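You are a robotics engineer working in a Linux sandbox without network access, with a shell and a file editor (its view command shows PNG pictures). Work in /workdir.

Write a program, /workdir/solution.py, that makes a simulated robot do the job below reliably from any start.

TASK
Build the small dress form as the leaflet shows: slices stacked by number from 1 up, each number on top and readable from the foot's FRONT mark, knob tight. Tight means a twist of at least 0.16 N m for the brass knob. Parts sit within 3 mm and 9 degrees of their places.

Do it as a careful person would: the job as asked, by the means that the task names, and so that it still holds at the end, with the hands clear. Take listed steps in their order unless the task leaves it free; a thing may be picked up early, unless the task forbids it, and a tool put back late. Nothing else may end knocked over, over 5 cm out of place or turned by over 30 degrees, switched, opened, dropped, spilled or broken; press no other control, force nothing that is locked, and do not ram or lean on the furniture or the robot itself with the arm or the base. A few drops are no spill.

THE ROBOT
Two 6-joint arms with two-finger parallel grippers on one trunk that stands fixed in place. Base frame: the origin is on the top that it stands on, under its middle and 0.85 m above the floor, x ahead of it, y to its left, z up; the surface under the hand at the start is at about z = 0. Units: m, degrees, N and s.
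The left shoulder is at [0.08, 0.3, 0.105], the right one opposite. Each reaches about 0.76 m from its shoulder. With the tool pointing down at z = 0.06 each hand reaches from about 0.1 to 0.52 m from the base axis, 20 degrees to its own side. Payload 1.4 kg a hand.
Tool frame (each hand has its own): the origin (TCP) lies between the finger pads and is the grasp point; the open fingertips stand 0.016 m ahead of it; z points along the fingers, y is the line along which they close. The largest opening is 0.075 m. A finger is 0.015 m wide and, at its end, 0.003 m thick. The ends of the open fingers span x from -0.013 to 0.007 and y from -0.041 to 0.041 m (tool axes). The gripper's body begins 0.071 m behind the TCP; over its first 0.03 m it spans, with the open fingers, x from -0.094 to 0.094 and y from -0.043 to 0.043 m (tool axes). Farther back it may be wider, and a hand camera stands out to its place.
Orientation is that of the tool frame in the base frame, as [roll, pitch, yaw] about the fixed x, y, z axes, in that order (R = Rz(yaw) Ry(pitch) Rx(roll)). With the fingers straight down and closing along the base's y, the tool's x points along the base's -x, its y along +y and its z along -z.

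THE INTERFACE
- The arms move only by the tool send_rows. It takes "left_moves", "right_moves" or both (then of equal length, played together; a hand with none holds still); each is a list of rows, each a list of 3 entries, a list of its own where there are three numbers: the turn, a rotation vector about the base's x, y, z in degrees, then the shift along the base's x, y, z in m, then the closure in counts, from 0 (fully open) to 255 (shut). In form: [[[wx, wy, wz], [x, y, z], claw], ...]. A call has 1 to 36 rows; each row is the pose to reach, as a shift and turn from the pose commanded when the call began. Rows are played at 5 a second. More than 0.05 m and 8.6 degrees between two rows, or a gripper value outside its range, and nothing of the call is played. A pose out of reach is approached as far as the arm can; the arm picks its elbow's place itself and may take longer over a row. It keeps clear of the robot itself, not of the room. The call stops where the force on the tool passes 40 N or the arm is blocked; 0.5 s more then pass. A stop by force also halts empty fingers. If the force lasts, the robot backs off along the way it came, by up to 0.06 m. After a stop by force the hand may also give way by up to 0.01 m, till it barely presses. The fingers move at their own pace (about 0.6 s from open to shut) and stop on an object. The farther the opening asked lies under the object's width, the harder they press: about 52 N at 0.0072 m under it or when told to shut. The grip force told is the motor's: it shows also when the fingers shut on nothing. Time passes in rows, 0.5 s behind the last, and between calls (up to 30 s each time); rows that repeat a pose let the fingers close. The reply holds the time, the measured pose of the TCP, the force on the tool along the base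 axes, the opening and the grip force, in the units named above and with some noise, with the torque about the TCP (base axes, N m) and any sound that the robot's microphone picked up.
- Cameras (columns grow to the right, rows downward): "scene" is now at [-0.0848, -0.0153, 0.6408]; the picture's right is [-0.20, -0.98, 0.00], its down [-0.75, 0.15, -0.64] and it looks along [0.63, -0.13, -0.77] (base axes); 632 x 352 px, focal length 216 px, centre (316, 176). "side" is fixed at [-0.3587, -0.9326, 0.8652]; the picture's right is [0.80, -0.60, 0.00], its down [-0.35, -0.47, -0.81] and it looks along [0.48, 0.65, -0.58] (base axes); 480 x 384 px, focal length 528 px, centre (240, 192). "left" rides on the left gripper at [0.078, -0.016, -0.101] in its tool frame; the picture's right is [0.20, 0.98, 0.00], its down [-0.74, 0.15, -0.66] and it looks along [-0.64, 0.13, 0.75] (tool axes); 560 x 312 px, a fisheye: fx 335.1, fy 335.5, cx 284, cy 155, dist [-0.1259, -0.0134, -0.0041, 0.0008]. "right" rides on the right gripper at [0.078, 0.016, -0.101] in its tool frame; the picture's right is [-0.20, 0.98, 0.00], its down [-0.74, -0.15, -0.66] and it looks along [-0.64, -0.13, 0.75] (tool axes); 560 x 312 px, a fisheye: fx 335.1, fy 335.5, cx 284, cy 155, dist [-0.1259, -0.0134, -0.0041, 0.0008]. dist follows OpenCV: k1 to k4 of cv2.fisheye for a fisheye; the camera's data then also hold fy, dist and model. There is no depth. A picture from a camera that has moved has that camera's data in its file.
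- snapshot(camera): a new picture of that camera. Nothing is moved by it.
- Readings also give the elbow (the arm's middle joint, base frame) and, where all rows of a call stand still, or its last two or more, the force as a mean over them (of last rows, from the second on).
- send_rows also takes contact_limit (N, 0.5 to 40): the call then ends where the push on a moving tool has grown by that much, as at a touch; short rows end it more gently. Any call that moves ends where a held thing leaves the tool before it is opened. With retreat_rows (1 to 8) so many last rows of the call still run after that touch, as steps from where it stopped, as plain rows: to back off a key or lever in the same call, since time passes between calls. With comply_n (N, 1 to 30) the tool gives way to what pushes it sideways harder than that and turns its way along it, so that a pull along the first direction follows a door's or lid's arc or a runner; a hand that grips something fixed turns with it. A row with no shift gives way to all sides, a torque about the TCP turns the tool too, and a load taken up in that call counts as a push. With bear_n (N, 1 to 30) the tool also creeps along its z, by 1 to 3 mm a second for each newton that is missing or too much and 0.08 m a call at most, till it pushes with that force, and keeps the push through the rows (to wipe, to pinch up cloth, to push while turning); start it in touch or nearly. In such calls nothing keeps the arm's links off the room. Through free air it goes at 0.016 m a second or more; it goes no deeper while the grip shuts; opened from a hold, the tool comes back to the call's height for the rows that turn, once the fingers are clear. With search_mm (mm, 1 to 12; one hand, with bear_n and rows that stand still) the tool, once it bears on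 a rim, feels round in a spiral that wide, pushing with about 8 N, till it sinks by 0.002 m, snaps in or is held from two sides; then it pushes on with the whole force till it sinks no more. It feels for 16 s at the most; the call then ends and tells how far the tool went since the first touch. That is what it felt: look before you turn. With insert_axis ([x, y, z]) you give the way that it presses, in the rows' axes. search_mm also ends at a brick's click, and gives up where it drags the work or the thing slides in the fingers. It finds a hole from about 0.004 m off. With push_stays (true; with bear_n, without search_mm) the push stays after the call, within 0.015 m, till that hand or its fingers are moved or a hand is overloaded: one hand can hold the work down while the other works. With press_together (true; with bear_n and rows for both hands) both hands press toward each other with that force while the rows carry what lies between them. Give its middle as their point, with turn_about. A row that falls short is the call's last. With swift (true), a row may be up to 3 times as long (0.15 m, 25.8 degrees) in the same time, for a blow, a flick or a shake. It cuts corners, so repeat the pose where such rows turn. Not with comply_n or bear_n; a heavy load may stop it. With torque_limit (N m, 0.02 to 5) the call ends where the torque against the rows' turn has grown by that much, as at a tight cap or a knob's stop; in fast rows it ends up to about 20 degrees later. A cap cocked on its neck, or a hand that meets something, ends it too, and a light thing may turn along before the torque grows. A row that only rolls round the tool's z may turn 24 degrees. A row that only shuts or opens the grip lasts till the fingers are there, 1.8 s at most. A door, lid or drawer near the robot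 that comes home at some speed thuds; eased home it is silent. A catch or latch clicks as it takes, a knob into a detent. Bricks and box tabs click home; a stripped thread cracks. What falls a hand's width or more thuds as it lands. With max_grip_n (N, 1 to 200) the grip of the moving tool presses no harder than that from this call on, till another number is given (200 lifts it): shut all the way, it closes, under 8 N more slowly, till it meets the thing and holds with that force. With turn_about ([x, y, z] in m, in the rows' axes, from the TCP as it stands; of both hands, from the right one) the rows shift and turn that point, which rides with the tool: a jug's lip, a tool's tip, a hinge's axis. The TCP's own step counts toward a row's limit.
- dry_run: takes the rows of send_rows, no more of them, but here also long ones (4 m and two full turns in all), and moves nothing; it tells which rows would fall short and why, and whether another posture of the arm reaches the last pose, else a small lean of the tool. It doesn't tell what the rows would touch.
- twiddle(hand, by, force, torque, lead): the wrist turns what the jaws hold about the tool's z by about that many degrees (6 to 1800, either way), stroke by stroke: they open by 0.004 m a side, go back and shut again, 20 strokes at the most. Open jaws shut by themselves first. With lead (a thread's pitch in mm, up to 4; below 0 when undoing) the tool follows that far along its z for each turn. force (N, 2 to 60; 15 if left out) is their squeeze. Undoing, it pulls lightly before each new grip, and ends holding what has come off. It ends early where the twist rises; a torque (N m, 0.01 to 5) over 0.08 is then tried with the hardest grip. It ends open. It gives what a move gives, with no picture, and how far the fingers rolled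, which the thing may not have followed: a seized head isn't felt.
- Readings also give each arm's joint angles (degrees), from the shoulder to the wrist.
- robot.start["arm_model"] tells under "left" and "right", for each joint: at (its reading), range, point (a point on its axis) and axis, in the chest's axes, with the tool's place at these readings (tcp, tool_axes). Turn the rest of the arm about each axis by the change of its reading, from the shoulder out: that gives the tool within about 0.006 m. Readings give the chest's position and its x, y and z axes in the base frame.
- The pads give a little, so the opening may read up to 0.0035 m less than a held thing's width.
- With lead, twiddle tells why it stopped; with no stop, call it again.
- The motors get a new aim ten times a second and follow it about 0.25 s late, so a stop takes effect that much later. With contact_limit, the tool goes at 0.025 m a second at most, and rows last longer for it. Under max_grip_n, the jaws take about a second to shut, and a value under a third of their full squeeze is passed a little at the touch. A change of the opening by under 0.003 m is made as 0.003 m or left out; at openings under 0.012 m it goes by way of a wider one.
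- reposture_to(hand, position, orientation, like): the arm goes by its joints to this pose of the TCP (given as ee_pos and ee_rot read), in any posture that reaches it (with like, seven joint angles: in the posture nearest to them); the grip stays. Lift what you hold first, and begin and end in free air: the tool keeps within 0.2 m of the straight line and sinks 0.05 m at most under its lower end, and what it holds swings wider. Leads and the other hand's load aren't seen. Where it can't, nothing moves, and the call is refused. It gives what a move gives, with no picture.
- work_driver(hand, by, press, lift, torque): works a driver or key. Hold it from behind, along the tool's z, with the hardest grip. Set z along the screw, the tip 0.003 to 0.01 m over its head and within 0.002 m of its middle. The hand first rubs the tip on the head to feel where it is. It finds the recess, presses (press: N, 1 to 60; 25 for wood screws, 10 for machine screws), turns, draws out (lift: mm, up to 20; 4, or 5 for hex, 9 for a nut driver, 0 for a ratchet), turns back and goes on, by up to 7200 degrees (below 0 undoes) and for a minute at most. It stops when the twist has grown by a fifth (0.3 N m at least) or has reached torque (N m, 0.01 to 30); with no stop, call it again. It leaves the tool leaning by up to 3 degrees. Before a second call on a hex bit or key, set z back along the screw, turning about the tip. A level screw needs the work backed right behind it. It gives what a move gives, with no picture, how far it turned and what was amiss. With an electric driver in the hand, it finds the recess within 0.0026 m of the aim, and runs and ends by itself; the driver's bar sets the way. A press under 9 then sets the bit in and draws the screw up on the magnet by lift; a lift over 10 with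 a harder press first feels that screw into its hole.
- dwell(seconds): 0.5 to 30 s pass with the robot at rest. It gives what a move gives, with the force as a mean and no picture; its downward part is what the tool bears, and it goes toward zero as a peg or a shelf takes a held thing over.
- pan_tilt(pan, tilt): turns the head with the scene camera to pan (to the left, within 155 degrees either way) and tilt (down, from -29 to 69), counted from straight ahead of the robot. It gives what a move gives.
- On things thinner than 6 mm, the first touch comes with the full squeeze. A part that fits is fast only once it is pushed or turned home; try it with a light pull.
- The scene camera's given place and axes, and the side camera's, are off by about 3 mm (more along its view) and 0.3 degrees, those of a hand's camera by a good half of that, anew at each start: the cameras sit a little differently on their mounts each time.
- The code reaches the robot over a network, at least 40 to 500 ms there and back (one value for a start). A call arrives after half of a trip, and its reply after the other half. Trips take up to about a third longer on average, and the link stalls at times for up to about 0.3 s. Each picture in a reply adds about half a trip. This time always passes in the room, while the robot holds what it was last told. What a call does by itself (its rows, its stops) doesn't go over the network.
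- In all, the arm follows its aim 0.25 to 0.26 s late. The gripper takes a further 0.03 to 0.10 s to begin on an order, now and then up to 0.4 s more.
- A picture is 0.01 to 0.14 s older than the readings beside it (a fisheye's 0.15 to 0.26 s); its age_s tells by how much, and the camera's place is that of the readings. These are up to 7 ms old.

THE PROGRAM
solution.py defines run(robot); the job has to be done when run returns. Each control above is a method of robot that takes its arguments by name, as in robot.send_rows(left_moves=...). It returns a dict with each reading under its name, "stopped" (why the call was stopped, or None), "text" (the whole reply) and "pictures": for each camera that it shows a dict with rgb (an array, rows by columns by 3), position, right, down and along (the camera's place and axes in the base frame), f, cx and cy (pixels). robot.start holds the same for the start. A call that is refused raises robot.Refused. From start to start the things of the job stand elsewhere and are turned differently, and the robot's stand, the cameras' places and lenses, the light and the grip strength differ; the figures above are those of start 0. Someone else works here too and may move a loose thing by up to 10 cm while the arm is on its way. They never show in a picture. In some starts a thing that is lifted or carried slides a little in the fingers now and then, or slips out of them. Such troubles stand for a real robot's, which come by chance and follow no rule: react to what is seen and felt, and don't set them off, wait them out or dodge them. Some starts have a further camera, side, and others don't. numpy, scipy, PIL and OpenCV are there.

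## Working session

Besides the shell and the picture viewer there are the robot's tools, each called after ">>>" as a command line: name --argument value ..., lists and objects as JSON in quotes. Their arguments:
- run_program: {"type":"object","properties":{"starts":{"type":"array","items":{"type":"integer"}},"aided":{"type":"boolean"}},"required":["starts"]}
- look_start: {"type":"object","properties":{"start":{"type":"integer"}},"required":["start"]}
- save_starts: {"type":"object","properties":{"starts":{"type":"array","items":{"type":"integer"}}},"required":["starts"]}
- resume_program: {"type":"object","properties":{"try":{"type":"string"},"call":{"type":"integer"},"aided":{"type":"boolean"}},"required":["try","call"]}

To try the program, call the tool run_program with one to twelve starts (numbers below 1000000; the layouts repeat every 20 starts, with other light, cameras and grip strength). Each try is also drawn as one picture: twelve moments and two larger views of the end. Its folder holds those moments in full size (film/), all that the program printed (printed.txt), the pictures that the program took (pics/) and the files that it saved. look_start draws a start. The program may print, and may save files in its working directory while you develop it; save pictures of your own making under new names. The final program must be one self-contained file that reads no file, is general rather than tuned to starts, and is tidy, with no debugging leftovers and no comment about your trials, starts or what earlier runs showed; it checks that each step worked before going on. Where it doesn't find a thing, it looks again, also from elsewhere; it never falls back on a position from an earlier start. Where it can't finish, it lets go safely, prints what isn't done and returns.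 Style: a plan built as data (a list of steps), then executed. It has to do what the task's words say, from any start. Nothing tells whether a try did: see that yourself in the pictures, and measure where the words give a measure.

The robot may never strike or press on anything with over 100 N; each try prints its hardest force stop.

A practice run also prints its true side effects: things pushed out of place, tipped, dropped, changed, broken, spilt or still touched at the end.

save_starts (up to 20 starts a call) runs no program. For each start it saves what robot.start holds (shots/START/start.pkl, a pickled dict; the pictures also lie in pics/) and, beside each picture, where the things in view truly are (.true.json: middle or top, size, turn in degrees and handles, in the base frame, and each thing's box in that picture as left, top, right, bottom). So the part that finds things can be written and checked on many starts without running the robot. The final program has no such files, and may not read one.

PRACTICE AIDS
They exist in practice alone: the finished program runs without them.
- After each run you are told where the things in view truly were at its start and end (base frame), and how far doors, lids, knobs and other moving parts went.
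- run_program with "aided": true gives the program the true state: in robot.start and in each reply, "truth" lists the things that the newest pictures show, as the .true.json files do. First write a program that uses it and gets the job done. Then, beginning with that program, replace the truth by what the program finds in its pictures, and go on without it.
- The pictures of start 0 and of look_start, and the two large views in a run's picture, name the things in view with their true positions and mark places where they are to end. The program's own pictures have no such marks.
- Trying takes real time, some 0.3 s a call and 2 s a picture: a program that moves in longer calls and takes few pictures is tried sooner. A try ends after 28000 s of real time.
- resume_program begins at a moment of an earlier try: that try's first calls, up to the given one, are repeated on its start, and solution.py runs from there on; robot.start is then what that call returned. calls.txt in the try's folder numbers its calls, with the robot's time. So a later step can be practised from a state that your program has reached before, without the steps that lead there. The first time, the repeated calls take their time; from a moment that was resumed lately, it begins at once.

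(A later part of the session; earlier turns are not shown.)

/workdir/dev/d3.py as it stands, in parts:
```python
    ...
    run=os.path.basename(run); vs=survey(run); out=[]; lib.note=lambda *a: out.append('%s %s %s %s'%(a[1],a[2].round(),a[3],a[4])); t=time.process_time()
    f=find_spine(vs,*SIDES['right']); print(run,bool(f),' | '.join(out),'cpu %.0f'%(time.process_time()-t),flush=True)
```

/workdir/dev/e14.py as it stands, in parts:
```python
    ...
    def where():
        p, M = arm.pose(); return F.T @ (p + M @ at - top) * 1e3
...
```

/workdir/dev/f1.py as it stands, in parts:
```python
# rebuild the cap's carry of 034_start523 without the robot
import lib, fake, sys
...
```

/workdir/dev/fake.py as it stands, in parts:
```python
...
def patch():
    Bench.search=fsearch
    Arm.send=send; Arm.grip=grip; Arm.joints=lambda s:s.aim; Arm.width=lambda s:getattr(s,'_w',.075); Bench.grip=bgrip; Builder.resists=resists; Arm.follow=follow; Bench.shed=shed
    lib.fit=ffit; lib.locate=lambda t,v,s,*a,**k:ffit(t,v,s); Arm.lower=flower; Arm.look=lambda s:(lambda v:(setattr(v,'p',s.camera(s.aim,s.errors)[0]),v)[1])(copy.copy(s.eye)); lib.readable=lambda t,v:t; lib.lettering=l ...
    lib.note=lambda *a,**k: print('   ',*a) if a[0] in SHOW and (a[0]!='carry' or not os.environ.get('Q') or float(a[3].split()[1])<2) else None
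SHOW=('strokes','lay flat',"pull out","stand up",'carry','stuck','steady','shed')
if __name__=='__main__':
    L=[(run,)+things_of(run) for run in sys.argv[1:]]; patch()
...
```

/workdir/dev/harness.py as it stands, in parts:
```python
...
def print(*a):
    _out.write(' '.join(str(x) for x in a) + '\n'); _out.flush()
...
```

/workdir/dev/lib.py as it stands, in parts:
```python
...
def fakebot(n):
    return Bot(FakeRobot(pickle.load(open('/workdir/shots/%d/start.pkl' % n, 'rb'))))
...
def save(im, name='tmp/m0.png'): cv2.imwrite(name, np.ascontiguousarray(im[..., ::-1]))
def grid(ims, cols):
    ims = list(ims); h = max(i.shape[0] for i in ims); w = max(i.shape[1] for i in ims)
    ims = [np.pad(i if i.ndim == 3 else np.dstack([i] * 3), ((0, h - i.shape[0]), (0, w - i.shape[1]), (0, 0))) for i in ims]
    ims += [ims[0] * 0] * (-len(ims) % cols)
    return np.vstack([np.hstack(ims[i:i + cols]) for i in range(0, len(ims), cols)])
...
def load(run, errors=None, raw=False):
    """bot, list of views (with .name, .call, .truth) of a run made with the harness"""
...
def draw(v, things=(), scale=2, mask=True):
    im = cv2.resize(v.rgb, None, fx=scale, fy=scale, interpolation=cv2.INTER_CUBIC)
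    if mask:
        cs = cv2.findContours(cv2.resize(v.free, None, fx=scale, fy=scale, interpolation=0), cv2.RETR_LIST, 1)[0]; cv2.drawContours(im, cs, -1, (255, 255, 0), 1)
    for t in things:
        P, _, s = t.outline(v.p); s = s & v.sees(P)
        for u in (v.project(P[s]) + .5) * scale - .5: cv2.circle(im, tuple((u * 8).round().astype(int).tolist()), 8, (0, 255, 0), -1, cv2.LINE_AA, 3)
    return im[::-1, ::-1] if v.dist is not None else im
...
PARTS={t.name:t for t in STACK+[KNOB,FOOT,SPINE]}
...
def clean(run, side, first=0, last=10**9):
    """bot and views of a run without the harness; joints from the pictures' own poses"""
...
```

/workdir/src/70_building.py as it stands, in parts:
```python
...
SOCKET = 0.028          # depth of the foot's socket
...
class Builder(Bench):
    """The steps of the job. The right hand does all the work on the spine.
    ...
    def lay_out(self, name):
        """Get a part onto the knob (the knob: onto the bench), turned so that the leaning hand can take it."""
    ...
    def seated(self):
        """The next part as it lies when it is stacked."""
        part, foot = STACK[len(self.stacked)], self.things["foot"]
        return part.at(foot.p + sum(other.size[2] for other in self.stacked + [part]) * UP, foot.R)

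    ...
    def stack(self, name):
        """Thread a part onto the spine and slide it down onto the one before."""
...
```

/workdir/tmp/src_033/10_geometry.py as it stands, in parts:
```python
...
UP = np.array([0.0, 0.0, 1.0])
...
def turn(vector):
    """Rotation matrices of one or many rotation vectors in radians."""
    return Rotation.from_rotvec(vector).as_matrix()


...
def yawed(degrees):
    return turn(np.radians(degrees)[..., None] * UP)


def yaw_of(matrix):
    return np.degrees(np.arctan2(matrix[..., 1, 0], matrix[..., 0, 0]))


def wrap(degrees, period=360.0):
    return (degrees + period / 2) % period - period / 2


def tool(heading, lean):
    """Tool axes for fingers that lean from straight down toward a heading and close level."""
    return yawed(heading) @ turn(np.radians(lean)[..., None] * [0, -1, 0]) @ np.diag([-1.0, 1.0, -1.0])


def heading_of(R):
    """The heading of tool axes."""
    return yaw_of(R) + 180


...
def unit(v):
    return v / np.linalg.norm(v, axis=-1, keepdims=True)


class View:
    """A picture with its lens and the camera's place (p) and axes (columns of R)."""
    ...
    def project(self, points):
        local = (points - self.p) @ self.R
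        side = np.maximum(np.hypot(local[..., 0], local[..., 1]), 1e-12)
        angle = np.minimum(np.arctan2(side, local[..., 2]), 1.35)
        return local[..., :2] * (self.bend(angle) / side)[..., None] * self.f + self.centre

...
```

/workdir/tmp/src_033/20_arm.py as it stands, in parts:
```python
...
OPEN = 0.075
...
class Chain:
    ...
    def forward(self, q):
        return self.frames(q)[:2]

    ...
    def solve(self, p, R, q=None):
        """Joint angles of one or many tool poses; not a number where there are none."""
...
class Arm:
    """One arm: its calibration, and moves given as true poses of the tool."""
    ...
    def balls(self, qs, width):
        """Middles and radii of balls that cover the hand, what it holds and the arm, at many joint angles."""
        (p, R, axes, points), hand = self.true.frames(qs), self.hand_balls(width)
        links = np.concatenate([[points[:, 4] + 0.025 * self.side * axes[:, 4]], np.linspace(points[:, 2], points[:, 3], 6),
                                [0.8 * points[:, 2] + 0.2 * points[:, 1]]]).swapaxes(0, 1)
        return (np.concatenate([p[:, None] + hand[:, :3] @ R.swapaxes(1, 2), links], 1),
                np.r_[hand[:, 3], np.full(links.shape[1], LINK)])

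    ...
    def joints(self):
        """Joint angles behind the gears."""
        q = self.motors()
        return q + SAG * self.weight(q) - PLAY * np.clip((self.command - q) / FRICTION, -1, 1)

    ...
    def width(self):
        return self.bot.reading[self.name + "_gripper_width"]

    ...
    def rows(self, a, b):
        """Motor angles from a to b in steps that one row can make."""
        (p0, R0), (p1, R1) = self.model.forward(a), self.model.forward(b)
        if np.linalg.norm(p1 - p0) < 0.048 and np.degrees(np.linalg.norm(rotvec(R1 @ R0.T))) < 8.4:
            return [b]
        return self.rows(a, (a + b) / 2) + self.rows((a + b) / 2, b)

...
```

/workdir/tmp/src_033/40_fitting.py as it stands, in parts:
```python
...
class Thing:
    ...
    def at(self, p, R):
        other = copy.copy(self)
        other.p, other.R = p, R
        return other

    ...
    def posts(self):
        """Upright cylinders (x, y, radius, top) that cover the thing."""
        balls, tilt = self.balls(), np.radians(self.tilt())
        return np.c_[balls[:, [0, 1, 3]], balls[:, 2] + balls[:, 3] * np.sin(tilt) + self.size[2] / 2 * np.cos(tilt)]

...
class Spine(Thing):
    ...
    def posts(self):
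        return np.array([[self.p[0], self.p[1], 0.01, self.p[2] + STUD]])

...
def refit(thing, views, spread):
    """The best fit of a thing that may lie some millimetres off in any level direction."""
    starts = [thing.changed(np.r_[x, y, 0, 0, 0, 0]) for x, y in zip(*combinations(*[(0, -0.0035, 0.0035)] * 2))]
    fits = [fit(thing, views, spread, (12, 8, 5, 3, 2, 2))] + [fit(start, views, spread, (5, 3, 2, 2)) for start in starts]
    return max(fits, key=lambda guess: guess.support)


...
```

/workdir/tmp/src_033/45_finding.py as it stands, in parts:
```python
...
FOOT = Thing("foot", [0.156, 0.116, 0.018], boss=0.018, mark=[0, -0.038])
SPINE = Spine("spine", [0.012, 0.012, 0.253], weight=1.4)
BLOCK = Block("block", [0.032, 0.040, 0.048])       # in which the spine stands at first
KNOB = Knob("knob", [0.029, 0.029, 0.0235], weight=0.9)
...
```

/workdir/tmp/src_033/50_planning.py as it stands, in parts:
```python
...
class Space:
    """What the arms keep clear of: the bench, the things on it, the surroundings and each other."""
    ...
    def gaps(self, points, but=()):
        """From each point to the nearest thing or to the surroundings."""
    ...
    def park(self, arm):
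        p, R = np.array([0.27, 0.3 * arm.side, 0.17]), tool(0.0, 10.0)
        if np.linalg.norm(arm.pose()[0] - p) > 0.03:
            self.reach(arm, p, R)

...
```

```bash
cd /workdir; cat > dev/f2.py <<'E'
# rebuild the cap's carry of 034_start523 without the robot
import lib, fake, sys
from lib import *
b, V = clean('034_start523', 'right', 1132, 1132)
v=V[0]; p,R=b.right.true.forward(v.joints)
best=None
for far in (.075,.1,.13):
    pt=p+far*R[:,2]-.02*R[:,0]
    for w in range(0,90,15):
        t=refit(PARTS['cap'].at(pt,yawed(float(w))),[v],[.01,.01,.002,0,0,.2])
        if best is None or t.support>best.support: best=t
    print(far,pt*1e3)
print(best.p*1e3,yaw_of(best.R),best.support)
save(draw(v,[best]))
fake.patch()
def scene(b, foot=(.274,-.038,-92.), n=16):
    B=Builder(b); B.unknown=[]
    F=FOOT.at(np.r_[foot[:2],.036],yawed(foot[2])); B.things={'foot':F,'spine':SPINE.at(F.p+(SPINE.size[2]-SOCKET)*UP,yawed(foot[2])),'block':BLOCK.at(np.array([.39,-.427,.056]),yawed(0.))}
    for k in range(n):
        part=B.seated(); B.things[part.name]=part; B.stacked.append(part); B.fixed.add(part.name)
    B.things['knob']=KNOB.at(np.array([.15,.03,.0235]),np.eye(3))
    return B
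_f=Arm.follow
def follow(s,aims,settle=False,**k):
    qs=np.array([s.aim,*aims]); dense=np.vstack([np.linspace(a,c,6) for a,c in zip(qs,qs[1:])])
    c,r=s.balls(dense,s.width()); posts=np.vstack([t.posts() for n,t in B.things.items() if n in B.fixed and n not in('foot','block') or n=='spine'])
    aside=np.linalg.norm(c[...,None,:2]-posts[:,:2],axis=-1)-posts[:,2]; above=c[...,None,2]-posts[:,3]
    g=np.where((aside>0)&(above>0),np.hypot(aside,above),np.maximum(aside,above)).min(-1)-r
    i,j=np.unravel_index(g.argmin(),g.shape)
    n=sum(len(s.rows(a,c_)) for a,c_ in zip(qs,qs[1:]))+2+19*settle
    pe,Re=s.true.forward(qs[-1])
    print('      %s rows %d  gap to form %.1f ball %d/%d at %.2f'%(s.name,n,g.min()*1e3,j,len(r),i/len(dense)),c[i,j]*1e3,'end',pe*1e3,'h %.0f'%wrap(heading_of(Re)),qs[-1])
    _f(s,aims,settle)
Arm.follow=follow
if __name__=='__main__':
  for w in np.arange(0,90,7.5):
    B=scene(copy.deepcopy(b)); B.things['cap']=PARTS['cap'].at(best.p,yawed(w)); print('cap yaw',w)
    B.bot.right.aim=B.bot.right.true.solve(np.array([.131,.017,.101]),tool(78.,0.)); 
    try: B.lay_out('cap')
    except Trouble as t: print(t)
E
cd dev && mkdir -p tmp && python f2.py 2>&1 | cut -c1-200 | head -150; cp tmp/m0.png ../tmp/m0.png; rm -r tmp
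```

```text
0.075 [ 436.87 -281.76   26.4 ]
0.1 [ 445.32 -277.37    3.29]
0.13 [ 455.46 -272.1   -24.45]
[ 452.64 -277.15    1.44] 38.40869097959681 0.5294117647058824
cap yaw 0.0
      left rows 12  gap to form 222.3 ball 19/42 at 0.83 [286.06 247.92 228.07] end [270. 300. 170.] h -0 [ -0.14 -10.87 104.19  77.78  89.88  -0.13]
      right rows 3  gap to form 35.1 ball 19/42 at 0.83 [197.06   6.81 156.5 ] end [144.74  10.7   98.5 ] h 75 [74.18 21.37 85.75 73.27 88.97 -0.56]
    carry cap right merit 7.0 heading 0 lean 25 roll 0 to yaw 105
      right rows 30  gap to form 25.7 ball 19/42 at 0.16 [223.38  16.25 237.18] end [ 399.64 -277.15   88.57] h 0 [  4.06   7.88 105.72  47.54  91.41   3.81]
      right rows 4  gap to form 156.2 ball 33/42 at 0.00 [ 278.64 -259.15  163.72] end [ 449.26 -277.15   61.9 ] h -0 [  3.66  15.35 104.02  36.77  91.58   3.32]
      right rows 28  gap to form 161.0 ball 33/42 at 0.98 [ 322.17 -259.15   76.22] end [ 449.26 -277.15   11.9 ] h -0 [  3.66  19.07 111.26  25.82  91.57   3.32]
      right rows 7  gap to form 161.0 ball 33/45 at 0.00 [ 322.17 -259.15   76.22] end [ 449.26 -277.15   61.9 ] h -0 [  3.66  15.35 104.02  36.77  91.58   3.32]
      right rows 33  gap to form 26.6 ball 21/45 at 0.87 [198.84 -24.85 179.05] end [150.86  26.73  92.96] h 105 [ 71.02   4.22 108.55  46.38  75.49 -30.8 ]
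      right rows 26  gap to form 49.0 ball 22/45 at 0.00 [177.5   11.97 173.62] end [150.86  26.73  47.96] h 105 [ 71.16   6.56 116.54  36.03  75.54 -30.66]
      right rows 3  gap to form 49.0 ball 22/45 at 0.00 [177.5   11.97 128.62] end [150.86  26.73  42.96] h 105 [ 71.18   6.93 117.32  34.87  75.54 -30.64]
      right rows 3  gap to form 49.0 ball 22/42 at 0.00 [177.5   11.97 123.62] end [150.86  26.73  42.96] h 105 [ 71.18   6.93 117.32  34.87  75.54 -30.64]
      right rows 7  gap to form 46.0 ball 19/42 at 0.17 [192.99  21.85 109.75] end [150.86  26.73  92.96] h 105 [ 71.02   4.23 108.55  46.38  75.49 -30.8 ]
      right rows 9  gap to form 37.3 ball 19/42 at 0.60 [203.47  21.87 157.33] end [149.91  10.   107.5 ] h 90 [ 75.12  21.1   84.05  75.22  88.96 -14.62]
cap yaw 7.5
      left rows 12  gap to form 222.3 ball 19/42 at 0.83 [286.06 247.92 228.07] end [270. 300. 170.] h -0 [ -0.14 -10.87 104.19  77.78  89.88  -0.13]
      right rows 3  gap to form 35.1 ball 19/42 at 0.83 [197.06   6.81 156.5 ] end [144.74  10.7   98.5 ] h 75 [74.18 21.37 85.75 73.27 88.97 -0.56]
    carry cap right merit 7.0 heading 8 lean 25 roll 0 to yaw 105
      right rows 29  gap to form 25.5 ball 19/42 at 0.17 [225.34  14.88 241.18] end [ 400.09 -284.07   88.57] h 8 [  2.49   7.9  105.69  47.57  88.34  -4.72]
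      right rows 4  gap to form 175.1 ball 8/42 at 0.00 [ 384.59 -246.27  146.49] end [ 449.29 -277.59   61.9 ] h 8 [  2.97  15.36 104.    36.8   88.13  -4.12]
      right rows 28  gap to form 168.7 ball 38/42 at 0.98 [ 297.   -287.95  291.68] end [ 449.29 -277.59   11.9 ] h 8 [  2.96  19.08 111.24  25.85  88.12  -4.12]
      right rows 7  gap to form 168.7 ball 41/45 at 0.00 [ 297.   -287.95  291.68] end [ 449.29 -277.59   61.9 ] h 8 [  2.97  15.36 104.    36.8   88.13  -4.12]
      right rows 28  gap to form 36.6 ball 12/45 at 0.71 [203.55 -68.36 197.12] end [150.86  26.73  92.96] h 105 [ 71.02   4.22 108.55  46.38  75.49 -30.8 ]
      right rows 26  gap to form 49.0 ball 22/45 at 0.00 [177.5   11.97 173.62] end [150.86  26.73  47.96] h 105 [ 71.16   6.56 116.54  36.03  75.54 -30.66]
      right rows 3  gap to form 49.0 ball 22/45 at 0.00 [177.5   11.97 128.62] end [150.86  26.73  42.96] h 105 [ 71.18   6.93 117.32  34.87  75.54 -30.64]
      right rows 3  gap to form 49.0 ball 22/42 at 0.00 [177.5   11.97 123.62] end [150.86  26.73  42.96] h 105 [ 71.18   6.93 117.32  34.87  75.54 -30.64]
      right rows 7  gap to form 46.0 ball 19/42 at 0.17 [192.99  21.85 109.75] end [150.86  26.73  92.96] h 105 [ 71.02   4.23 108.55  46.38  75.49 -30.8 ]
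      right rows 9  gap to form 37.3 ball 19/42 at 0.60 [203.47  21.87 157.33] end [149.91  10.   107.5 ] h 90 [ 75.12  21.1   84.05  75.22  88.96 -14.62]
cap yaw 15.0
      left rows 12  gap to form 222.3 ball 19/42 at 0.83 [286.06 247.92 228.07] end [270. 300. 170.] h -0 [ -0.14 -10.87 104.19  77.78  89.88  -0.13]
      right rows 3  gap to form 35.1 ball 19/42 at 0.83 [197.06   6.81 156.5 ] end [144.74  10.7   98.5 ] h 75 [74.18 21.37 85.75 73.27 88.97 -0.56]
    carry cap right merit 7.0 heading -15 lean 25 roll 0 to yaw 15
      right rows 30  gap to form 25.3 ball 8/42 at 0.60 [313.14 -33.04 305.83] end [ 401.45 -263.44   88.57] h -15 [  7.07   9.07 104.24  49.15  97.35  20.88]
      right rows 4  gap to form 112.5 ball 33/42 at 0.00 [ 289.23 -214.73  163.72] end [ 449.37 -276.28   61.9 ] h -15 [  5.02  16.01 103.02  38.41  98.33  18.29]
      right rows 28  gap to form 131.6 ball 33/42 at 0.98 [ 331.27 -226.     76.22] end [ 449.37 -276.28   11.9 ] h -15 [  5.02  19.66 110.27  27.51  98.33  18.29]
      right rows 7  gap to form 131.6 ball 33/45 at 0.00 [ 331.27 -226.     76.22] end [ 449.37 -276.28   61.9 ] h -15 [  5.02  16.01 103.02  38.41  98.33  18.29]
      right rows 26  gap to form 15.4 ball 33/45 at 0.26 [ 279.52 -110.06  240.77] end [146.74  30.89  92.96] h -15 [ 79.77  16.96  92.1   73.55 113.84  95.5 ]
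      right rows 26  gap to form 47.3 ball 21/45 at 0.17 [179.96  -9.26 170.03] end [146.74  30.89  47.96] h -15 [ 79.91  18.67 100.22  63.78 113.83  95.65]
      right rows 3  gap to form 47.3 ball 21/45 at 0.00 [179.96  -9.26 134.03] end [146.74  30.89  42.96] h -15 [ 79.92  18.96 101.01  62.71 113.83  95.67]
      right rows 3  gap to form 47.3 ball 21/42 at 0.00 [179.96  -9.26 129.03] end [146.74  30.89  42.96] h -15 [ 79.92  18.96 101.01  62.71 113.83  95.67]
      right rows 7  gap to form 48.4 ball 21/42 at 0.90 [177.47 -18.39 175.03] end [146.74  30.89  92.96] h -15 [ 79.77  16.96  92.1   73.55 113.84  95.5 ]
      right rows 25  gap to form 26.4 ball 19/42 at 0.92 [227.15  30.25 151.63] end [149.91  10.   107.5 ] h 90 [ 75.12  21.1   84.05  75.22  88.96 -14.62]
cap yaw 22.5
      left rows 12  gap to form 222.3 ball 19/42 at 0.83 [286.06 247.92 228.07] end [270. 300. 170.] h -0 [ -0.14 -10.87 104.19  77.78  89.88  -0.13]
      right rows 3  gap to form 35.1 ball 19/42 at 0.83 [197.06   6.81 156.5 ] end [144.74  10.7   98.5 ] h 75 [74.18 21.37 85.75 73.27 88.97 -0.56]
    carry cap right merit 7.0 heading -8 lean 25 roll 0 to yaw 15
      right rows 33  gap to form 25.5 ball 19/42 at 0.16 [222.79  18.46 232.47] end [ 400.09 -270.23   88.57] h -8 [  5.6    8.27 105.23  48.07  94.44  12.34]
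      right rows 4  gap to form 133.8 ball 33/42 at 0.00 [ 282.48 -236.59  163.72] end [ 449.29 -276.71   61.9 ] h -8 [  4.36  15.57 103.69  37.31  95.    10.77]
      right rows 28  gap to form 145.5 ball 33/42 at 0.98 [ 325.63 -242.28   76.22] end [ 449.29 -276.71   11.9 ] h -8 [  4.35  19.26 110.94  26.37  95.    10.77]
      right rows 7  gap to form 145.5 ball 33/45 at 0.00 [ 325.63 -242.28   76.22] end [ 449.29 -276.71   61.9 ] h -8 [  4.36  15.57 103.69  37.31  95.    10.77]
      right rows 30  gap to form 11.9 ball 21/45 at 0.89 [218.26  -5.72 186.85] end [146.74  30.89  92.96] h -15 [ 79.77  16.96  92.1   73.55 113.84  95.5 ]
      right rows 26  gap to form 47.3 ball 21/45 at 0.17 [179.96  -9.26 170.03] end [146.74  30.89  47.96] h -15 [ 79.91  18.67 100.22  63.78 113.83  95.65]
      right rows 3  gap to form 47.3 ball 21/45 at 0.00 [179.96  -9.26 134.03] end [146.74  30.89  42.96] h -15 [ 79.92  18.96 101.01  62.71 113.83  95.67]
      right rows 3  gap to form 47.3 ball 21/42 at 0.00 [179.96  -9.26 129.03] end [146.74  30.89  42.96] h -15 [ 79.92  18.96 101.01  62.71 113.83  95.67]
      right rows 7  gap to form 48.4 ball 21/42 at 0.90 [177.47 -18.39 175.03] end [146.74  30.89  92.96] h -15 [ 79.77  16.96  92.1   73.55 113.84  95.5 ]
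      right rows 30  gap to form 30.4 ball 21/42 at 0.18 [217.83  18.85 231.22] end [149.91  10.   107.5 ] h 90 [ 75.12  21.1   84.05  75.22  88.96 -14.62]
cap yaw 30.0
      left rows 12  gap to form 222.3 ball 19/42 at 0.83 [286.06 247.92 228.07] end [270. 300. 170.] h -0 [ -0.14 -10.87 104.19  77.78  89.88  -0.13]
      right rows 3  gap to form 35.1 ball 19/42 at 0.83 [197.06   6.81 156.5 ] end [144.74  10.7   98.5 ] h 75 [74.18 21.37 85.75 73.27 88.97 -0.56]
    carry cap right merit 7.0 heading -10 lean 25 roll 0 to yaw 15
      right rows 30  gap to form 25.6 ball 8/42 at 0.60 [308.23 -36.7  310.55] end [ 400.45 -267.95   88.57] h -10 [  6.1    8.5  104.96  48.37  95.43  15.19]
      right rows 4  gap to form 126.5 ball 33/42 at 0.00 [ 284.41 -229.21  163.72] end [ 449.31 -276.56   61.9 ] h -10 [  4.58  15.69 103.51  37.61  96.12  13.27]
      right rows 28  gap to form 140.7 ball 33/42 at 0.98 [ 327.28 -236.77   76.22] end [ 449.31 -276.56   11.9 ] h -10 [  4.58  19.37 110.75  26.69  96.12  13.27]
      right rows 7  gap to form 140.7 ball 33/45 at 0.00 [ 327.28 -236.77   76.22] end [ 449.31 -276.56   61.9 ] h -10 [  4.58  15.69 103.51  37.61  96.12  13.27]
      right rows 26  gap to form 14.8 ball 33/45 at 0.27 [ 275.9  -108.58  241.71] end [146.94  31.44  92.96] h -25 [ 79.6   19.53  88.81  78.72 113.06 106.18]
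      right rows 26  gap to form 53.7 ball 21/45 at 0.07 [172.7  -13.83 175.43] end [146.94  31.44  47.96] h -25 [ 79.74  21.13  96.99  69.   113.04 106.33]
      right rows 3  gap to form 53.7 ball 21/45 at 0.33 [172.69 -13.86 132.03] end [146.94  31.44  42.96] h -25 [ 79.76  21.4   97.78  67.94 113.04 106.35]
      right rows 3  gap to form 53.7 ball 21/42 at 0.00 [172.69 -13.87 129.03] end [146.94  31.44  42.96] h -25 [ 79.76  21.4   97.78  67.94 113.04 106.35]
      right rows 7  gap to form 56.9 ball 21/42 at 0.90 [168.64 -22.42 175.03] end [146.94  31.44  92.96] h -25 [ 79.6   19.53  88.81  78.72 113.06 106.18]
      right rows 25  gap to form 33.4 ball 21/42 at 0.20 [214.68  12.78 239.21] end [149.91  10.   107.5 ] h 90 [ 75.12  21.1   84.05  75.22  88.96 -14.62]
cap yaw 37.5
      left rows 12  gap to form 222.3 ball 19/42 at 0.83 [286.06 247.92 228.07] end [270. 300. 170.] h -0 [ -0.14 -10.87 104.19  77.78  89.88  -0.13]
      right rows 3  gap to form 35.1 ball 19/42 at 0.83 [197.06   6.81 156.5 ] end [144.74  10.7   98.5 ] h 75 [74.18 21.37 85.75 73.27 88.97 -0.56]
    carry cap right merit 7.0 heading 7 lean 25 roll 0 to yaw 15
      right rows 29  gap to form 25.5 ball 19/42 at 0.17 [225.34  14.88 241.18] end [ 400.09 -284.07   88.57] h 7 [  2.49   7.9  105.69  47.57  88.34  -4.72]
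      right rows 4  gap to form 175.1 ball 8/42 at 0.00 [ 384.59 -246.27  146.49] end [ 449.29 -277.59   61.9 ] h 8 [  2.97  15.36 104.    36.8   88.13  -4.12]
      right rows 28  gap to form 168.7 ball 38/42 at 0.98 [ 297.   -287.95  291.68] end [ 449.29 -277.59   11.9 ] h 8 [  2.96  19.08 111.24  25.85  88.12  -4.12]
      right rows 7  gap to form 168.7 ball 41/45 at 0.00 [ 297.   -287.95  291.68] end [ 449.29 -277.59   61.9 ] h 8 [  2.97  15.36 104.    36.8   88.13  -4.12]
      right rows 33  gap to form 12.2 ball 21/45 at 0.91 [217.36  -6.42 184.97] end [146.74  30.89  92.96] h -15 [ 79.77  16.96  92.1   73.55 113.84  95.5 ]
      right rows 26  gap to form 47.3 ball 21/45 at 0.17 [179.96  -9.26 170.03] end [146.74  30.89  47.96] h -15 [ 79.91  18.67 100.22  63.78 113.83  95.65]
      right rows 3  gap to form 47.3 ball 21/45 at 0.00 [179.96  -9.26 134.03] end [146.74  30.89  42.96] h -15 [ 79.92  18.96 101.01  62.71 113.83  95.67]
      right rows 3  gap to form 47.3 ball 21/42 at 0.00 [179.96  -9.26 129.03] end [146.74  30.89  42.96] h -15 [ 79.92  18.96 101.01  62.71 113.83  95.67]
      right rows 7  gap to form 48.4 ball 21/42 at 0.90 [177.47 -18.39 175.03] end [146.74  30.89  92.96] h -15 [ 79.77  16.96  92.1   73.55 113.84  95.5 ]
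      right rows 30  gap to form 30.4 ball 21/42 at 0.18 [217.83  18.85 231.22] end [149.91  10.   107.5 ] h 90 [ 75.12  21.1   84.05  75.22  88.96 -14.62]
cap yaw 45.0
      left rows 12  gap to form 222.3 ball 19/42 at 0.83 [286.06 247.92 228.07] end [270. 300. 170.] h -0 [ -0.14 -10.87 104.19  77.78  89.88  -0.13]
      right rows 3  gap to form 35.1 ball 19/42 at 0.83 [197.06   6.81 156.5 ] end [144.74  10.7   98.5 ] h 75 [74.18 21.37 85.75 73.27 88.97 -0.56]
    carry cap right merit 7.0 heading 15 lean 25 roll 0 to yaw 15
      right rows 31  gap to form 24.1 ball 19/42 at 0.16 [224.66  15.8  236.22] end [ 401.45 -290.87   88.57] h 15 [  0.96   8.34 105.15  48.16  85.32 -13.25]
      right rows 4  gap to form 181.3 ball 8/42 at 0.00 [ 381.14 -255.42  146.49] end [ 449.37 -278.03   61.9 ] h 15 [  2.28  15.6  103.64  37.4   84.71 -11.58]
      right rows 28  gap to form 171.5 ball 38/42 at 0.98 [ 298.25 -290.82  291.71] end [ 449.37 -278.03   11.9 ] h 15 [  2.27  19.3  110.88  26.47  84.71 -11.59]
      right rows 7  gap to form 171.5 ball 41/45 at 0.00 [ 298.25 -290.82  291.71] end [ 449.37 -278.03   61.9 ] h 15 [  2.28  15.6  103.64  37.4   84.71 -11.58]
      right rows 26  gap to form 26.0 ball 33/45 at 0.34 [ 263.92 -117.1   248.02] end [146.74  30.89  92.96] h -15 [ 79.77  16.96  92.1   73.55 113.84  95.5 ]
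      right rows 26  gap to form 47.3 ball 21/45 at 0.17 [179.96  -9.26 170.03] end [146.74  30.89  47.96] h -15 [ 79.91  18.67 100.22  63.78 113.83  95.65]
      right rows 3  gap to form 47.3 ball 21/45 at 0.00 [179.96  -9.26 134.03] end [146.74  30.89  42.96] h -15 [ 79.92  18.96 101.01  62.71 113.83  95.67]
      right rows 3  gap to form 47.3 ball 21/42 at 0.00 [179.96  -9.26 129.03] end [146.74  30.89  42.96] h -15 [ 79.92  18.96 101.01  62.71 113.83  95.67]
      right rows 7  gap to form 48.4 ball 21/42 at 0.90 [177.47 -18.39 175.03] end [146.74  30.89  92.96] h -15 [ 79.77  16.96  92.1   73.55 113.84  95.5 ]
      right rows 43  gap to form 26.9 ball 19/42 at 0.81 [223.9  -24.19 288.5 ] end [149.91  10.   107.5 ] h 90 [ 75.12  21.1   84.05  75.22  88.96 -14.62]
cap yaw 52.5
      left rows 12  gap to form 222.3 ball 19/42 at 0.83 [286.06 247.92 228.07] end [270. 300. 170.] h -0 [ -0.14 -10.87 104.19  77.78  89.88  -0.13]
      right rows 3  gap to form 35.1 ball 19/42 at 0.83 [197.06   6.81 156.5 ] end [144.74  10.7   98.5 ] h 75 [74.18 21.37 85.75 73.27 88.97 -0.56]
    carry cap right merit 7.0 heading 12 lean 25 roll 0 to yaw 15
      right rows 31  gap to form 24.6 ball 19/42 at 0.16 [223.91  15.57 236.16] end [ 400.9  -288.62   88.57] h 12 [  1.46   8.15 105.39  47.91  86.31 -10.4 ]
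      right rows 4  gap to form 179.1 ball 8/42 at 0.00 [ 382.16 -252.32  146.49] end [ 449.34 -277.88   61.9 ] h 13 [  2.51  15.5  103.8   37.14  85.84  -9.09]
      right rows 28  gap to form 170.5 ball 38/42 at 0.98 [ 297.72 -289.87  291.69] end [ 449.34 -277.88   11.9 ] h 13 [  2.5   19.2  111.04  26.2   85.84  -9.09]
      right rows 7  gap to form 170.5 ball 41/45 at 0.00 [ 297.72 -289.87  291.69] end [ 449.34 -277.88   61.9 ] h 13 [  2.51  15.5  103.8   37.14  85.84  -9.09]
      right rows 32  gap to form 23.7 ball 33/45 at 0.38 [323.09 -23.11 281.58] end [146.94  31.44  92.96] h -25 [ 79.6   19.53  88.81  78.72 113.06 106.18]
      right rows 26  gap to form 53.7 ball 21/45 at 0.07 [172.7  -13.83 175.43] end [146.94  31.44  47.96] h -25 [ 79.74  21.13  96.99  69.   113.04 106.33]
      right rows 3  gap to form 53.7 ball 21/45 at 0.33 [172.69 -13.86 132.03] end [146.94  31.44  42.96] h -25 [ 79.76  21.4   97.78  67.94 113.04 106.35]
      right rows 3  gap to form 53.7 ball 21/42 at 0.00 [172.69 -13.87 129.03] end [146.94  31.44  42.96] h -25 [ 79.76  21.4   97.78  67.94 113.04 106.35]
      right rows 7  gap to form 56.9 ball 21/42 at 0.90 [168.64 -22.42 175.03] end [146.94  31.44  92.96] h -25 [ 79.6   19.53  88.81  78.72 113.06 106.18]
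      right rows 27  gap to form 23.5 ball 21/42 at 0.33 [229.17  21.28 234.34] end [149.91  10.   107.5 ] h 90 [ 75.12  21.1   84.05  75.22  88.96 -14.62]
cap yaw 60.0
      left rows 12  gap to form 222.3 ball 19/42 at 0.83 [286.06 247.92 228.07] end [270. 300. 170.] h -0 [ -0.14 -10.87 104.19  77.78  89.88  -0.13]
      right rows 3  gap to form 35.1 ball 19/42 at 0.83 [197.06   6.81 156.5 ] end [144.74  10.7   98.5 ] h 75 [74.18 21.37 85.75 73.27 88.97 -0.56]
    carry cap right merit 7.0 heading 10 lean 25 roll 0 to yaw 105
      right rows 28  gap to form 29.6 ball 8/42 at 0.63 [321.29 -34.74 303.28] end [ 400.45 -286.35   88.57] h 10 [  1.98   8.   105.57  47.71  87.32  -7.56]
      right rows 4  gap to form 177.0 ball 8/42 at 0.00 [ 383.31 -249.27  146.49] end [ 449.31 -277.74   61.9 ] h 10 [  2.74  15.42 103.92  36.94  86.98  -6.6 ]
      right rows 28  gap to form 169.6 ball 38/42 at 0.98 [ 297.31 -288.91  291.68] end [ 449.31 -277.74   11.9 ] h 10 [  2.73  19.13 111.16  25.99  86.98  -6.61]
      right rows 7  gap to form 169.6 ball 41/45 at 0.00 [ 297.31 -288.91  291.68] end [ 449.31 -277.74   61.9 ] h 10 [  2.74  15.42 103.92  36.94  86.98  -6.6 ]
      right rows 28  gap to form 21.0 ball 33/45 at 0.38 [282.72 -74.84 302.85] end [148.05  27.24  92.96] h 55 [ 76.21   3.02 109.96  43.98  97.94  20.04]
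      right rows 26  gap to form 56.4 ball 20/45 at 0.00 [180.37  20.99 163.28] end [148.05  27.24  47.96] h 55 [ 76.36   5.43 117.92  33.63  98.    20.18]
      right rows 3  gap to form 56.4 ball 20/45 at 0.00 [180.37  20.99 118.28] end [148.05  27.24  42.96] h 55 [ 76.38   5.81 118.71  32.46  98.    20.19]
      right rows 3  gap to form 56.4 ball 20/42 at 0.00 [180.37  20.99 113.28] end [148.05  27.24  42.96] h 55 [ 76.38   5.81 118.71  32.46  98.    20.19]
      right rows 7  gap to form 47.0 ball 20/42 at 0.17 [188.13  15.51 123.27] end [148.05  27.24  92.96] h 55 [ 76.21   3.02 109.96  43.98  97.94  20.04]
      right rows 9  gap to form 35.1 ball 20/42 at 0.00 [197.93   8.58 163.27] end [149.91  10.   107.5 ] h 90 [ 75.12  21.1   84.05  75.22  88.96 -14.62]
cap yaw 67.5
      left rows 12  gap to form 222.3 ball 19/42 at 0.83 [286.06 247.92 228.07] end [270. 300. 170.] h -0 [ -0.14 -10.87 104.19  77.78  89.88  -0.13]
      right rows 3  gap to form 35.1 ball 19/42 at 0.83 [197.06   6.81 156.5 ] end [144.74  10.7   98.5 ] h 75 [74.18 21.37 85.75 73.27 88.97 -0.56]
    carry cap right merit 7.0 heading 17 lean 25 roll 0 to yaw 105
      right rows 31  gap to form 25.7 ball 19/42 at 0.16 [222.62  14.64 237.3 ] end [ 402.09 -293.09   88.57] h 17 [  0.46   8.58 104.86  48.48  84.33 -16.09]
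      right rows 4  gap to form 183.6 ball 8/42 at 0.00 [ 380.26 -258.56  146.49] end [ 449.41 -278.17   61.9 ] h 18 [  2.05  15.74 103.44  37.73  83.59 -14.08]
      right rows 28  gap to form 172.4 ball 38/42 at 0.98 [ 298.89 -291.75  291.72] end [ 449.41 -278.17   11.9 ] h 18 [  2.04  19.41 110.68  26.8   83.59 -14.08]
      right rows 7  gap to form 172.4 ball 41/45 at 0.00 [ 298.89 -291.75  291.72] end [ 449.41 -278.17   61.9 ] h 18 [  2.05  15.74 103.44  37.73  83.59 -14.08]
      right rows 25  gap to form 25.3 ball 34/45 at 0.72 [225.89 -28.77 290.61] end [148.05  27.24  92.96] h 55 [ 76.21   3.02 109.96  43.98  97.94  20.04]
      right rows 26  gap to form 56.4 ball 20/45 at 0.00 [180.37  20.99 163.28] end [148.05  27.24  47.96] h 55 [ 76.36   5.43 117.92  33.63  98.    20.18]
      right rows 3  gap to form 56.4 ball 20/45 at 0.00 [180.37  20.99 118.28] end [148.05  27.24  42.96] h 55 [ 76.38   5.81 118.71  32.46  98.    20.19]
      right rows 3  gap to form 56.4 ball 20/42 at 0.00 [180.37  20.99 113.28] end [148.05  27.24  42.96] h 55 [ 76.38   5.81 118.71  32.46  98.    20.19]
      right rows 7  gap to form 47.0 ball 20/42 at 0.17 [188.13  15.51 123.27] end [148.05  27.24  92.96] h 55 [ 76.21   3.02 109.96  43.98  97.94  20.04]
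      right rows 9  gap to form 35.1 ball 20/42 at 0.00 [197.93   8.58 163.27] end [149.91  10.   107.5 ] h 90 [ 75.12  21.1   84.05  75.22  88.96 -14.62]
cap yaw 75.0
      left rows 12  gap to form 222.3 ball 19/42 at 0.83 [286.06 247.92 228.07] end [270. 300. 170.] h -0 [ -0.14 -10.87 104.19  77.78  89.88  -0.13]
      right rows 3  gap to form 35.1 ball 19/42 at 0.83 [197.06   6.81 156.5 ] end [144.74  10.7   98.5 ] h 75 [74.18 21.37 85.75 73.27 88.97 -0.56]
    carry cap right merit 7.0 heading -5 lean 25 roll 0 to yaw -165
      right rows 29  gap to form 26.9 ball 19/42 at 0.17 [222.47  16.48 237.95] end [ 399.84 -272.53   88.57] h -5 [  5.09   8.1  105.45  47.84  93.44   9.5 ]
      right rows 4  gap to form 141.2 ball 33/42 at 0.00 [ 280.87 -244.06  163.72] end [ 449.27 -276.86   61.9 ] h -5 [  4.13  15.47 103.84  37.07  93.86   8.28]
```

```bash
cd /workdir; cat > dev/f3.py <<'E'
import lib, sys
from lib import *
ims=[]
for run,picks in [(sys.argv[1],None)]:
    L = pickle.load(open('runs/%s/log.pkl'%run,'rb')); b,V=load('runs/'+run)
    last=None; n=0
    for v in V:
        if v.name=='right': last=v
        elif last is not None and v.call-last.call<4 and v.p[2]>.25 and v.call>200:
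            n+=1
            if n%3: continue
            c,r=b.right.balls(last.joints[None],last.width); im=cv2.resize(v.rgb,None,fx=1.5,fy=1.5); im=np.clip(im*1.6,0,255).astype(np.uint8)
            for x,rr in zip(c[0],r):
                ray=unit(x-v.p); a=unit(np.cross(ray,UP)); bb=np.cross(ray,a); t=np.linspace(0,6.3,30)[:,None]
                u=(v.project(x+rr*(np.cos(t)*a+np.sin(t)*bb))*1.5).astype(np.int32); cv2.polylines(im,[u],True,(0,255,0),1)
            ims.append(im[::-1,::-1])
            if len(ims)==2: break
b=fakebot(0); S=pickle.load(open('shots/0/start.pkl','rb'))
for cam in ('side','scene'):
    v=View(S['pictures'][cam]); k=2.5 if cam=='side' else 1.5; im=cv2.resize(v.rgb,None,fx=k,fy=k); im=np.clip(im*1.4,0,255).astype(np.uint8)
    for arm in b.arms:
        c,r=arm.balls(arm.aim[None],OPEN)
        for x,rr in zip(c[0],r):
            ray=unit(x-v.p); a=unit(np.cross(ray,UP)); bb=np.cross(ray,a); t=np.linspace(0,6.3,30)[:,None]
            u=(v.project(x+rr*(np.cos(t)*a+np.sin(t)*bb))*k).astype(np.int32); cv2.polylines(im,[u],True,(0,255,0),1)
    ims.append(im[100:628,260:1100] if cam=='side' else im[:,54:894])
save(grid(ims,2))
E
ls -d runs/*/log.pkl | tail -8; R=$(ls -S runs/*/log.pkl | head -1 | cut -d/ -f2); echo $R; PYTHONPATH=dev python dev/f3.py $R
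```

```text
runs/031_start408/log.pkl
runs/031_start409/log.pkl
runs/031_start410/log.pkl
runs/031_start412/log.pkl
runs/031_start414/log.pkl
runs/031_start415/log.pkl
runs/031_start417/log.pkl
runs/031_start419/log.pkl
004_start13
Traceback (most recent call last):
  File "/workdir/dev/f3.py", line 1, in <module>
    import lib, sys
  File "/workdir/dev/lib.py", line 6, in <module>
    exec(compile(open(_f).read(), _f, 'exec'), globals())
    ~~~~^^^^^^^^^^^^^^^^^^^^^^^^^^^^^^^^^^^^^^^^^^^^^^^^^
  File "/workdir/src/10_geometry.py", line 10, in <module>
    import cv2
ModuleNotFoundError: No module named 'cv2'
```

View /workdir/tmp/m0.png

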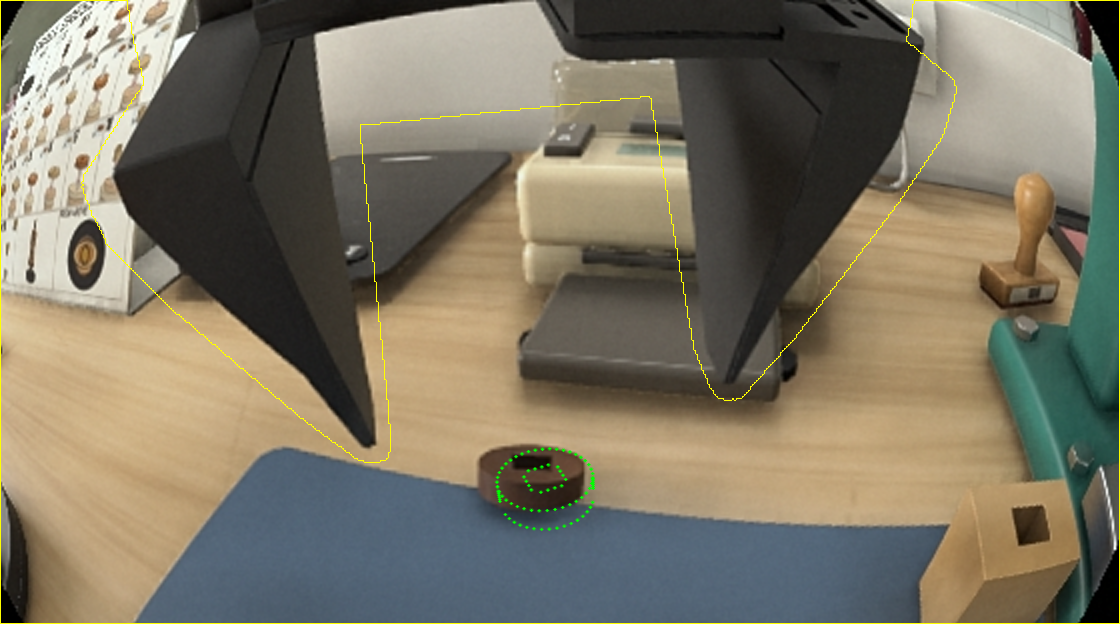

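```bash
cd /workdir; R=$(ls -S runs/03[01]*/log.pkl | head -1 | cut -d/ -f2); echo $R; python dev/f3.py $R
```

```text
030_start303
```

View /workdir/tmp/m0.png

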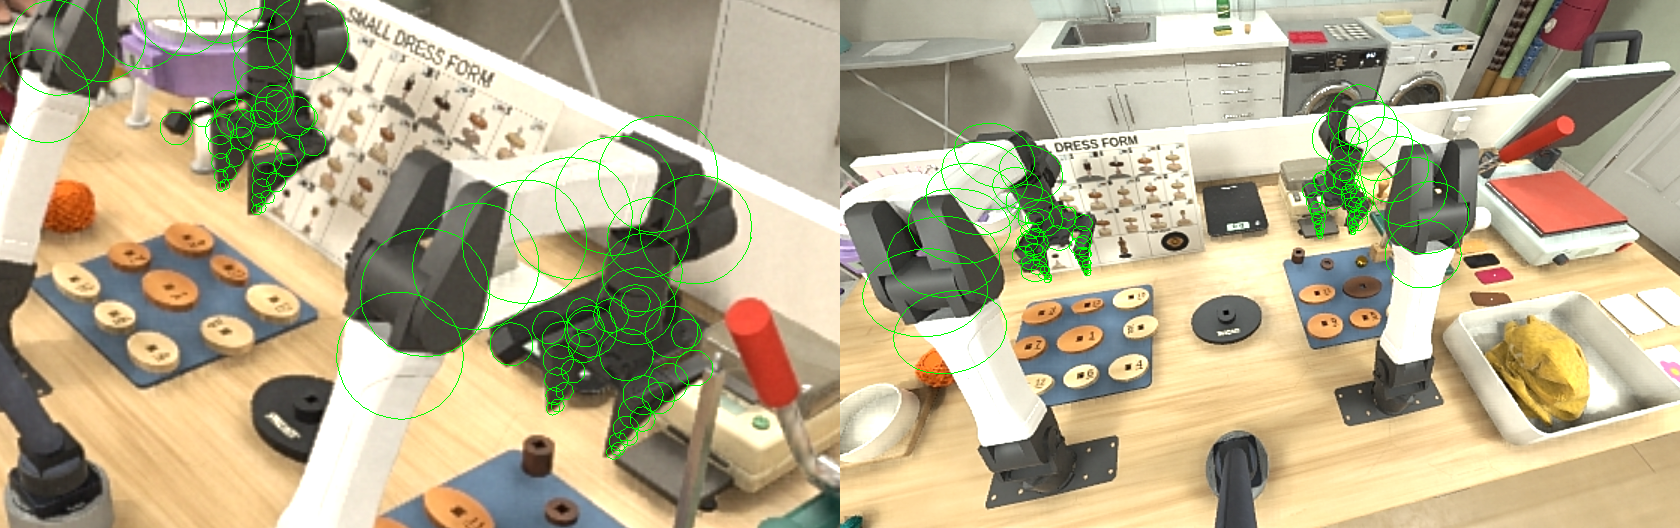

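```bash
cd /workdir; cat > dev/f4.py <<'E'
# gaps between the lagging arm and the tall form over many lay-outs of a last part
import lib, fake, sys, time
from lib import *
b0=fakebot(0); fake.patch(); fake.SHOW=('stuck',)
def scene(b, foot=(.274,-.038,-92.), n=16):
    B=Builder(b); B.unknown=[]
    F=FOOT.at(np.r_[foot[:2],.036],yawed(foot[2])); B.things={'foot':F,'spine':SPINE.at(F.p+(SPINE.size[2]-SOCKET)*UP,yawed(foot[2])),'block':BLOCK.at(np.array([.39,-.427,.056]),yawed(0.))}
    for k in range(n):
        part=B.seated(); B.things[part.name]=part; B.stacked.append(part); B.fixed.add(part.name)
    B.things['knob']=KNOB.at(np.array([.15,.03,.0235]),np.eye(3))
    return B
OUT=[]
_t=Space.travel; _f=Arm.follow; IN=[0]
def travel(s,*a,**k):
    IN[0]=1
    try: _t(s,*a,**k)
    finally: IN[0]=0
def follow(s,aims,settle=False,**k):
    if IN[0]:
        qs=np.array([s.aim,*aims]); qs=np.array([qs[0]]+[q for a,c in zip(qs,qs[1:]) for q in s.rows(a,c)]); n=len(qs)
        dense=np.vstack([np.linspace(a,c,8,endpoint=False) for a,c in zip(qs,qs[1:])]+[qs[-1:]]*20); lag=dense.copy()
        for i in range(1,len(lag)): lag[i]=lag[i-1]+(dense[i]-lag[i-1])*(1-np.exp(-.025/.2))
        c,r=s.balls(lag[::2],s.width()); posts=np.vstack([t.posts() for m,t in B.things.items() if m in B.fixed and m not in('foot','block') or m=='spine'])
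        aside=np.linalg.norm(c[...,None,:2]-posts[:,:2],axis=-1)-posts[:,2]; above=c[...,None,2]-posts[:,3]
        g=np.where((aside>0)&(above>0),np.hypot(aside,above),np.maximum(aside,above)).min(-1)-r
        i,j=np.unravel_index(g.argmin(),g.shape); ends=min(g[0].min(),g[-1].min())
        OUT.append((g.min(),ends,n,s.name,j,i/len(g),c[i,j],s.held is not None,trial))
    _f(s,aims,settle)
Arm.follow=follow; Space.travel=travel
if __name__=='__main__':
    rng=np.random.default_rng(int(sys.argv[1])); t0=time.time(); fails=0
    for trial in range(int(sys.argv[2])):
        B=scene(copy.deepcopy(b0)); B.chance=np.random.default_rng(trial)
        if len(sys.argv)>3:
            R=turn(np.radians([0,rng.uniform(12,24),0]))@yawed(rng.uniform(0,90)); B.things['cap']=PARTS['cap'].at(np.array([.44,-.28,.014])+rng.normal(size=3)*[.004,.01,0],R); name='cap'
        else:
            name='cap'; B.things['cap']=PARTS['cap'].at(np.array([rng.uniform(.2,.45),rng.uniform(.18,.42)*rng.choice([-1,-1,1]),.017]),yawed(rng.uniform(0,90)))
            if B.gaps(B.things['cap'].p,['cap'])<.03: continue
        B.park(B.bot.left); B.bot.right.aim=B.bot.right.true.solve(np.array([.131,.017,.101]),tool(78.,0.))
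        try: B.stack(name)
        except Trouble as t: print(trial,t); fails+=1
    OUT.sort(key=lambda o:o[0]-min(o[1],.03))
    for o in OUT[:8]: print('gap %.1f ends %.1f rows %d %s ball %d at %.2f'%(o[0]*1e3,o[1]*1e3,*o[2:6]),o[6]*1e3,o[7:])
    g=np.array([o[0] for o in OUT if o[1]>.025]); print(len(OUT),'paths; with roomy ends: under 0/10/20/30 mm:',[(g<x).sum() for x in (0,.01,.02,.03)],'of',len(g),'rows',sum(o[2] for o in OUT),'fails',fails,'cpu %.0f'%(time.time()-t0))
E
(python dev/f4.py 1 25 tilted > tmp/a.txt 2>&1 &  python dev/f4.py 2 30 > tmp/b.txt 2>&1; wait); cat tmp/a.txt tmp/b.txt
```

```text
gap 18.0 ends 56.3 rows 25 right ball 21 at 0.81 [229.64  16.5  225.41] (True, 2)
gap 19.1 ends 35.1 rows 32 right ball 8 at 0.65 [311.43 -26.66 296.92] (False, 9)
gap 19.1 ends 56.4 rows 30 right ball 17 at 0.72 [227.97   8.18 230.64] (True, 8)
gap 21.6 ends 35.1 rows 26 right ball 11 at 0.36 [283.72 -13.92 297.99] (False, 20)
gap 22.0 ends 35.1 rows 27 right ball 13 at 0.38 [257.46  -7.56 292.69] (False, 3)
gap 22.1 ends 31.3 rows 23 right ball 33 at 0.32 [ 263.86 -113.53  246.06] (True, 11)
gap 22.2 ends 35.1 rows 26 right ball 19 at 0.28 [283.4   46.18 229.67] (False, 7)
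gap 22.7 ends 35.1 rows 27 right ball 8 at 0.55 [309.96  -7.46 289.49] (False, 17)
225 paths; with roomy ends: under 0/10/20/30 mm: [np.int64(0), np.int64(0), np.int64(3), np.int64(49)] of 192 rows 4086 fails 0 cpu 84
gap 11.6 ends 35.1 rows 27 right ball 0 at 0.47 [282.48 -45.5  293.1 ] (False, 12)
gap 20.7 ends 37.8 rows 26 right ball 11 at 0.63 [271.69 -12.12 296.91] (False, 28)
gap 21.2 ends 51.6 rows 25 left ball 7 at 0.31 [228.93  14.58 231.31] (False, 20)
gap 21.7 ends 54.6 rows 38 left ball 34 at 0.22 [210.26  40.39 248.66] (False, 7)
gap 23.1 ends 37.7 rows 28 right ball 2 at 0.53 [282.   -13.77 302.51] (False, 7)
gap 23.4 ends 35.1 rows 30 right ball 21 at 0.32 [239.1  -72.06 282.48] (False, 26)
gap 23.6 ends 38.0 rows 27 right ball 12 at 0.63 [234.86 -41.26 279.98] (False, 13)
gap 23.8 ends 59.8 rows 28 left ball 37 at 0.81 [192.96 -27.77 279.45] (True, 20)
291 paths; with roomy ends: under 0/10/20/30 mm: [np.int64(0), np.int64(0), np.int64(1), np.int64(57)] of 192 rows 6286 fails 0 cpu 156
```

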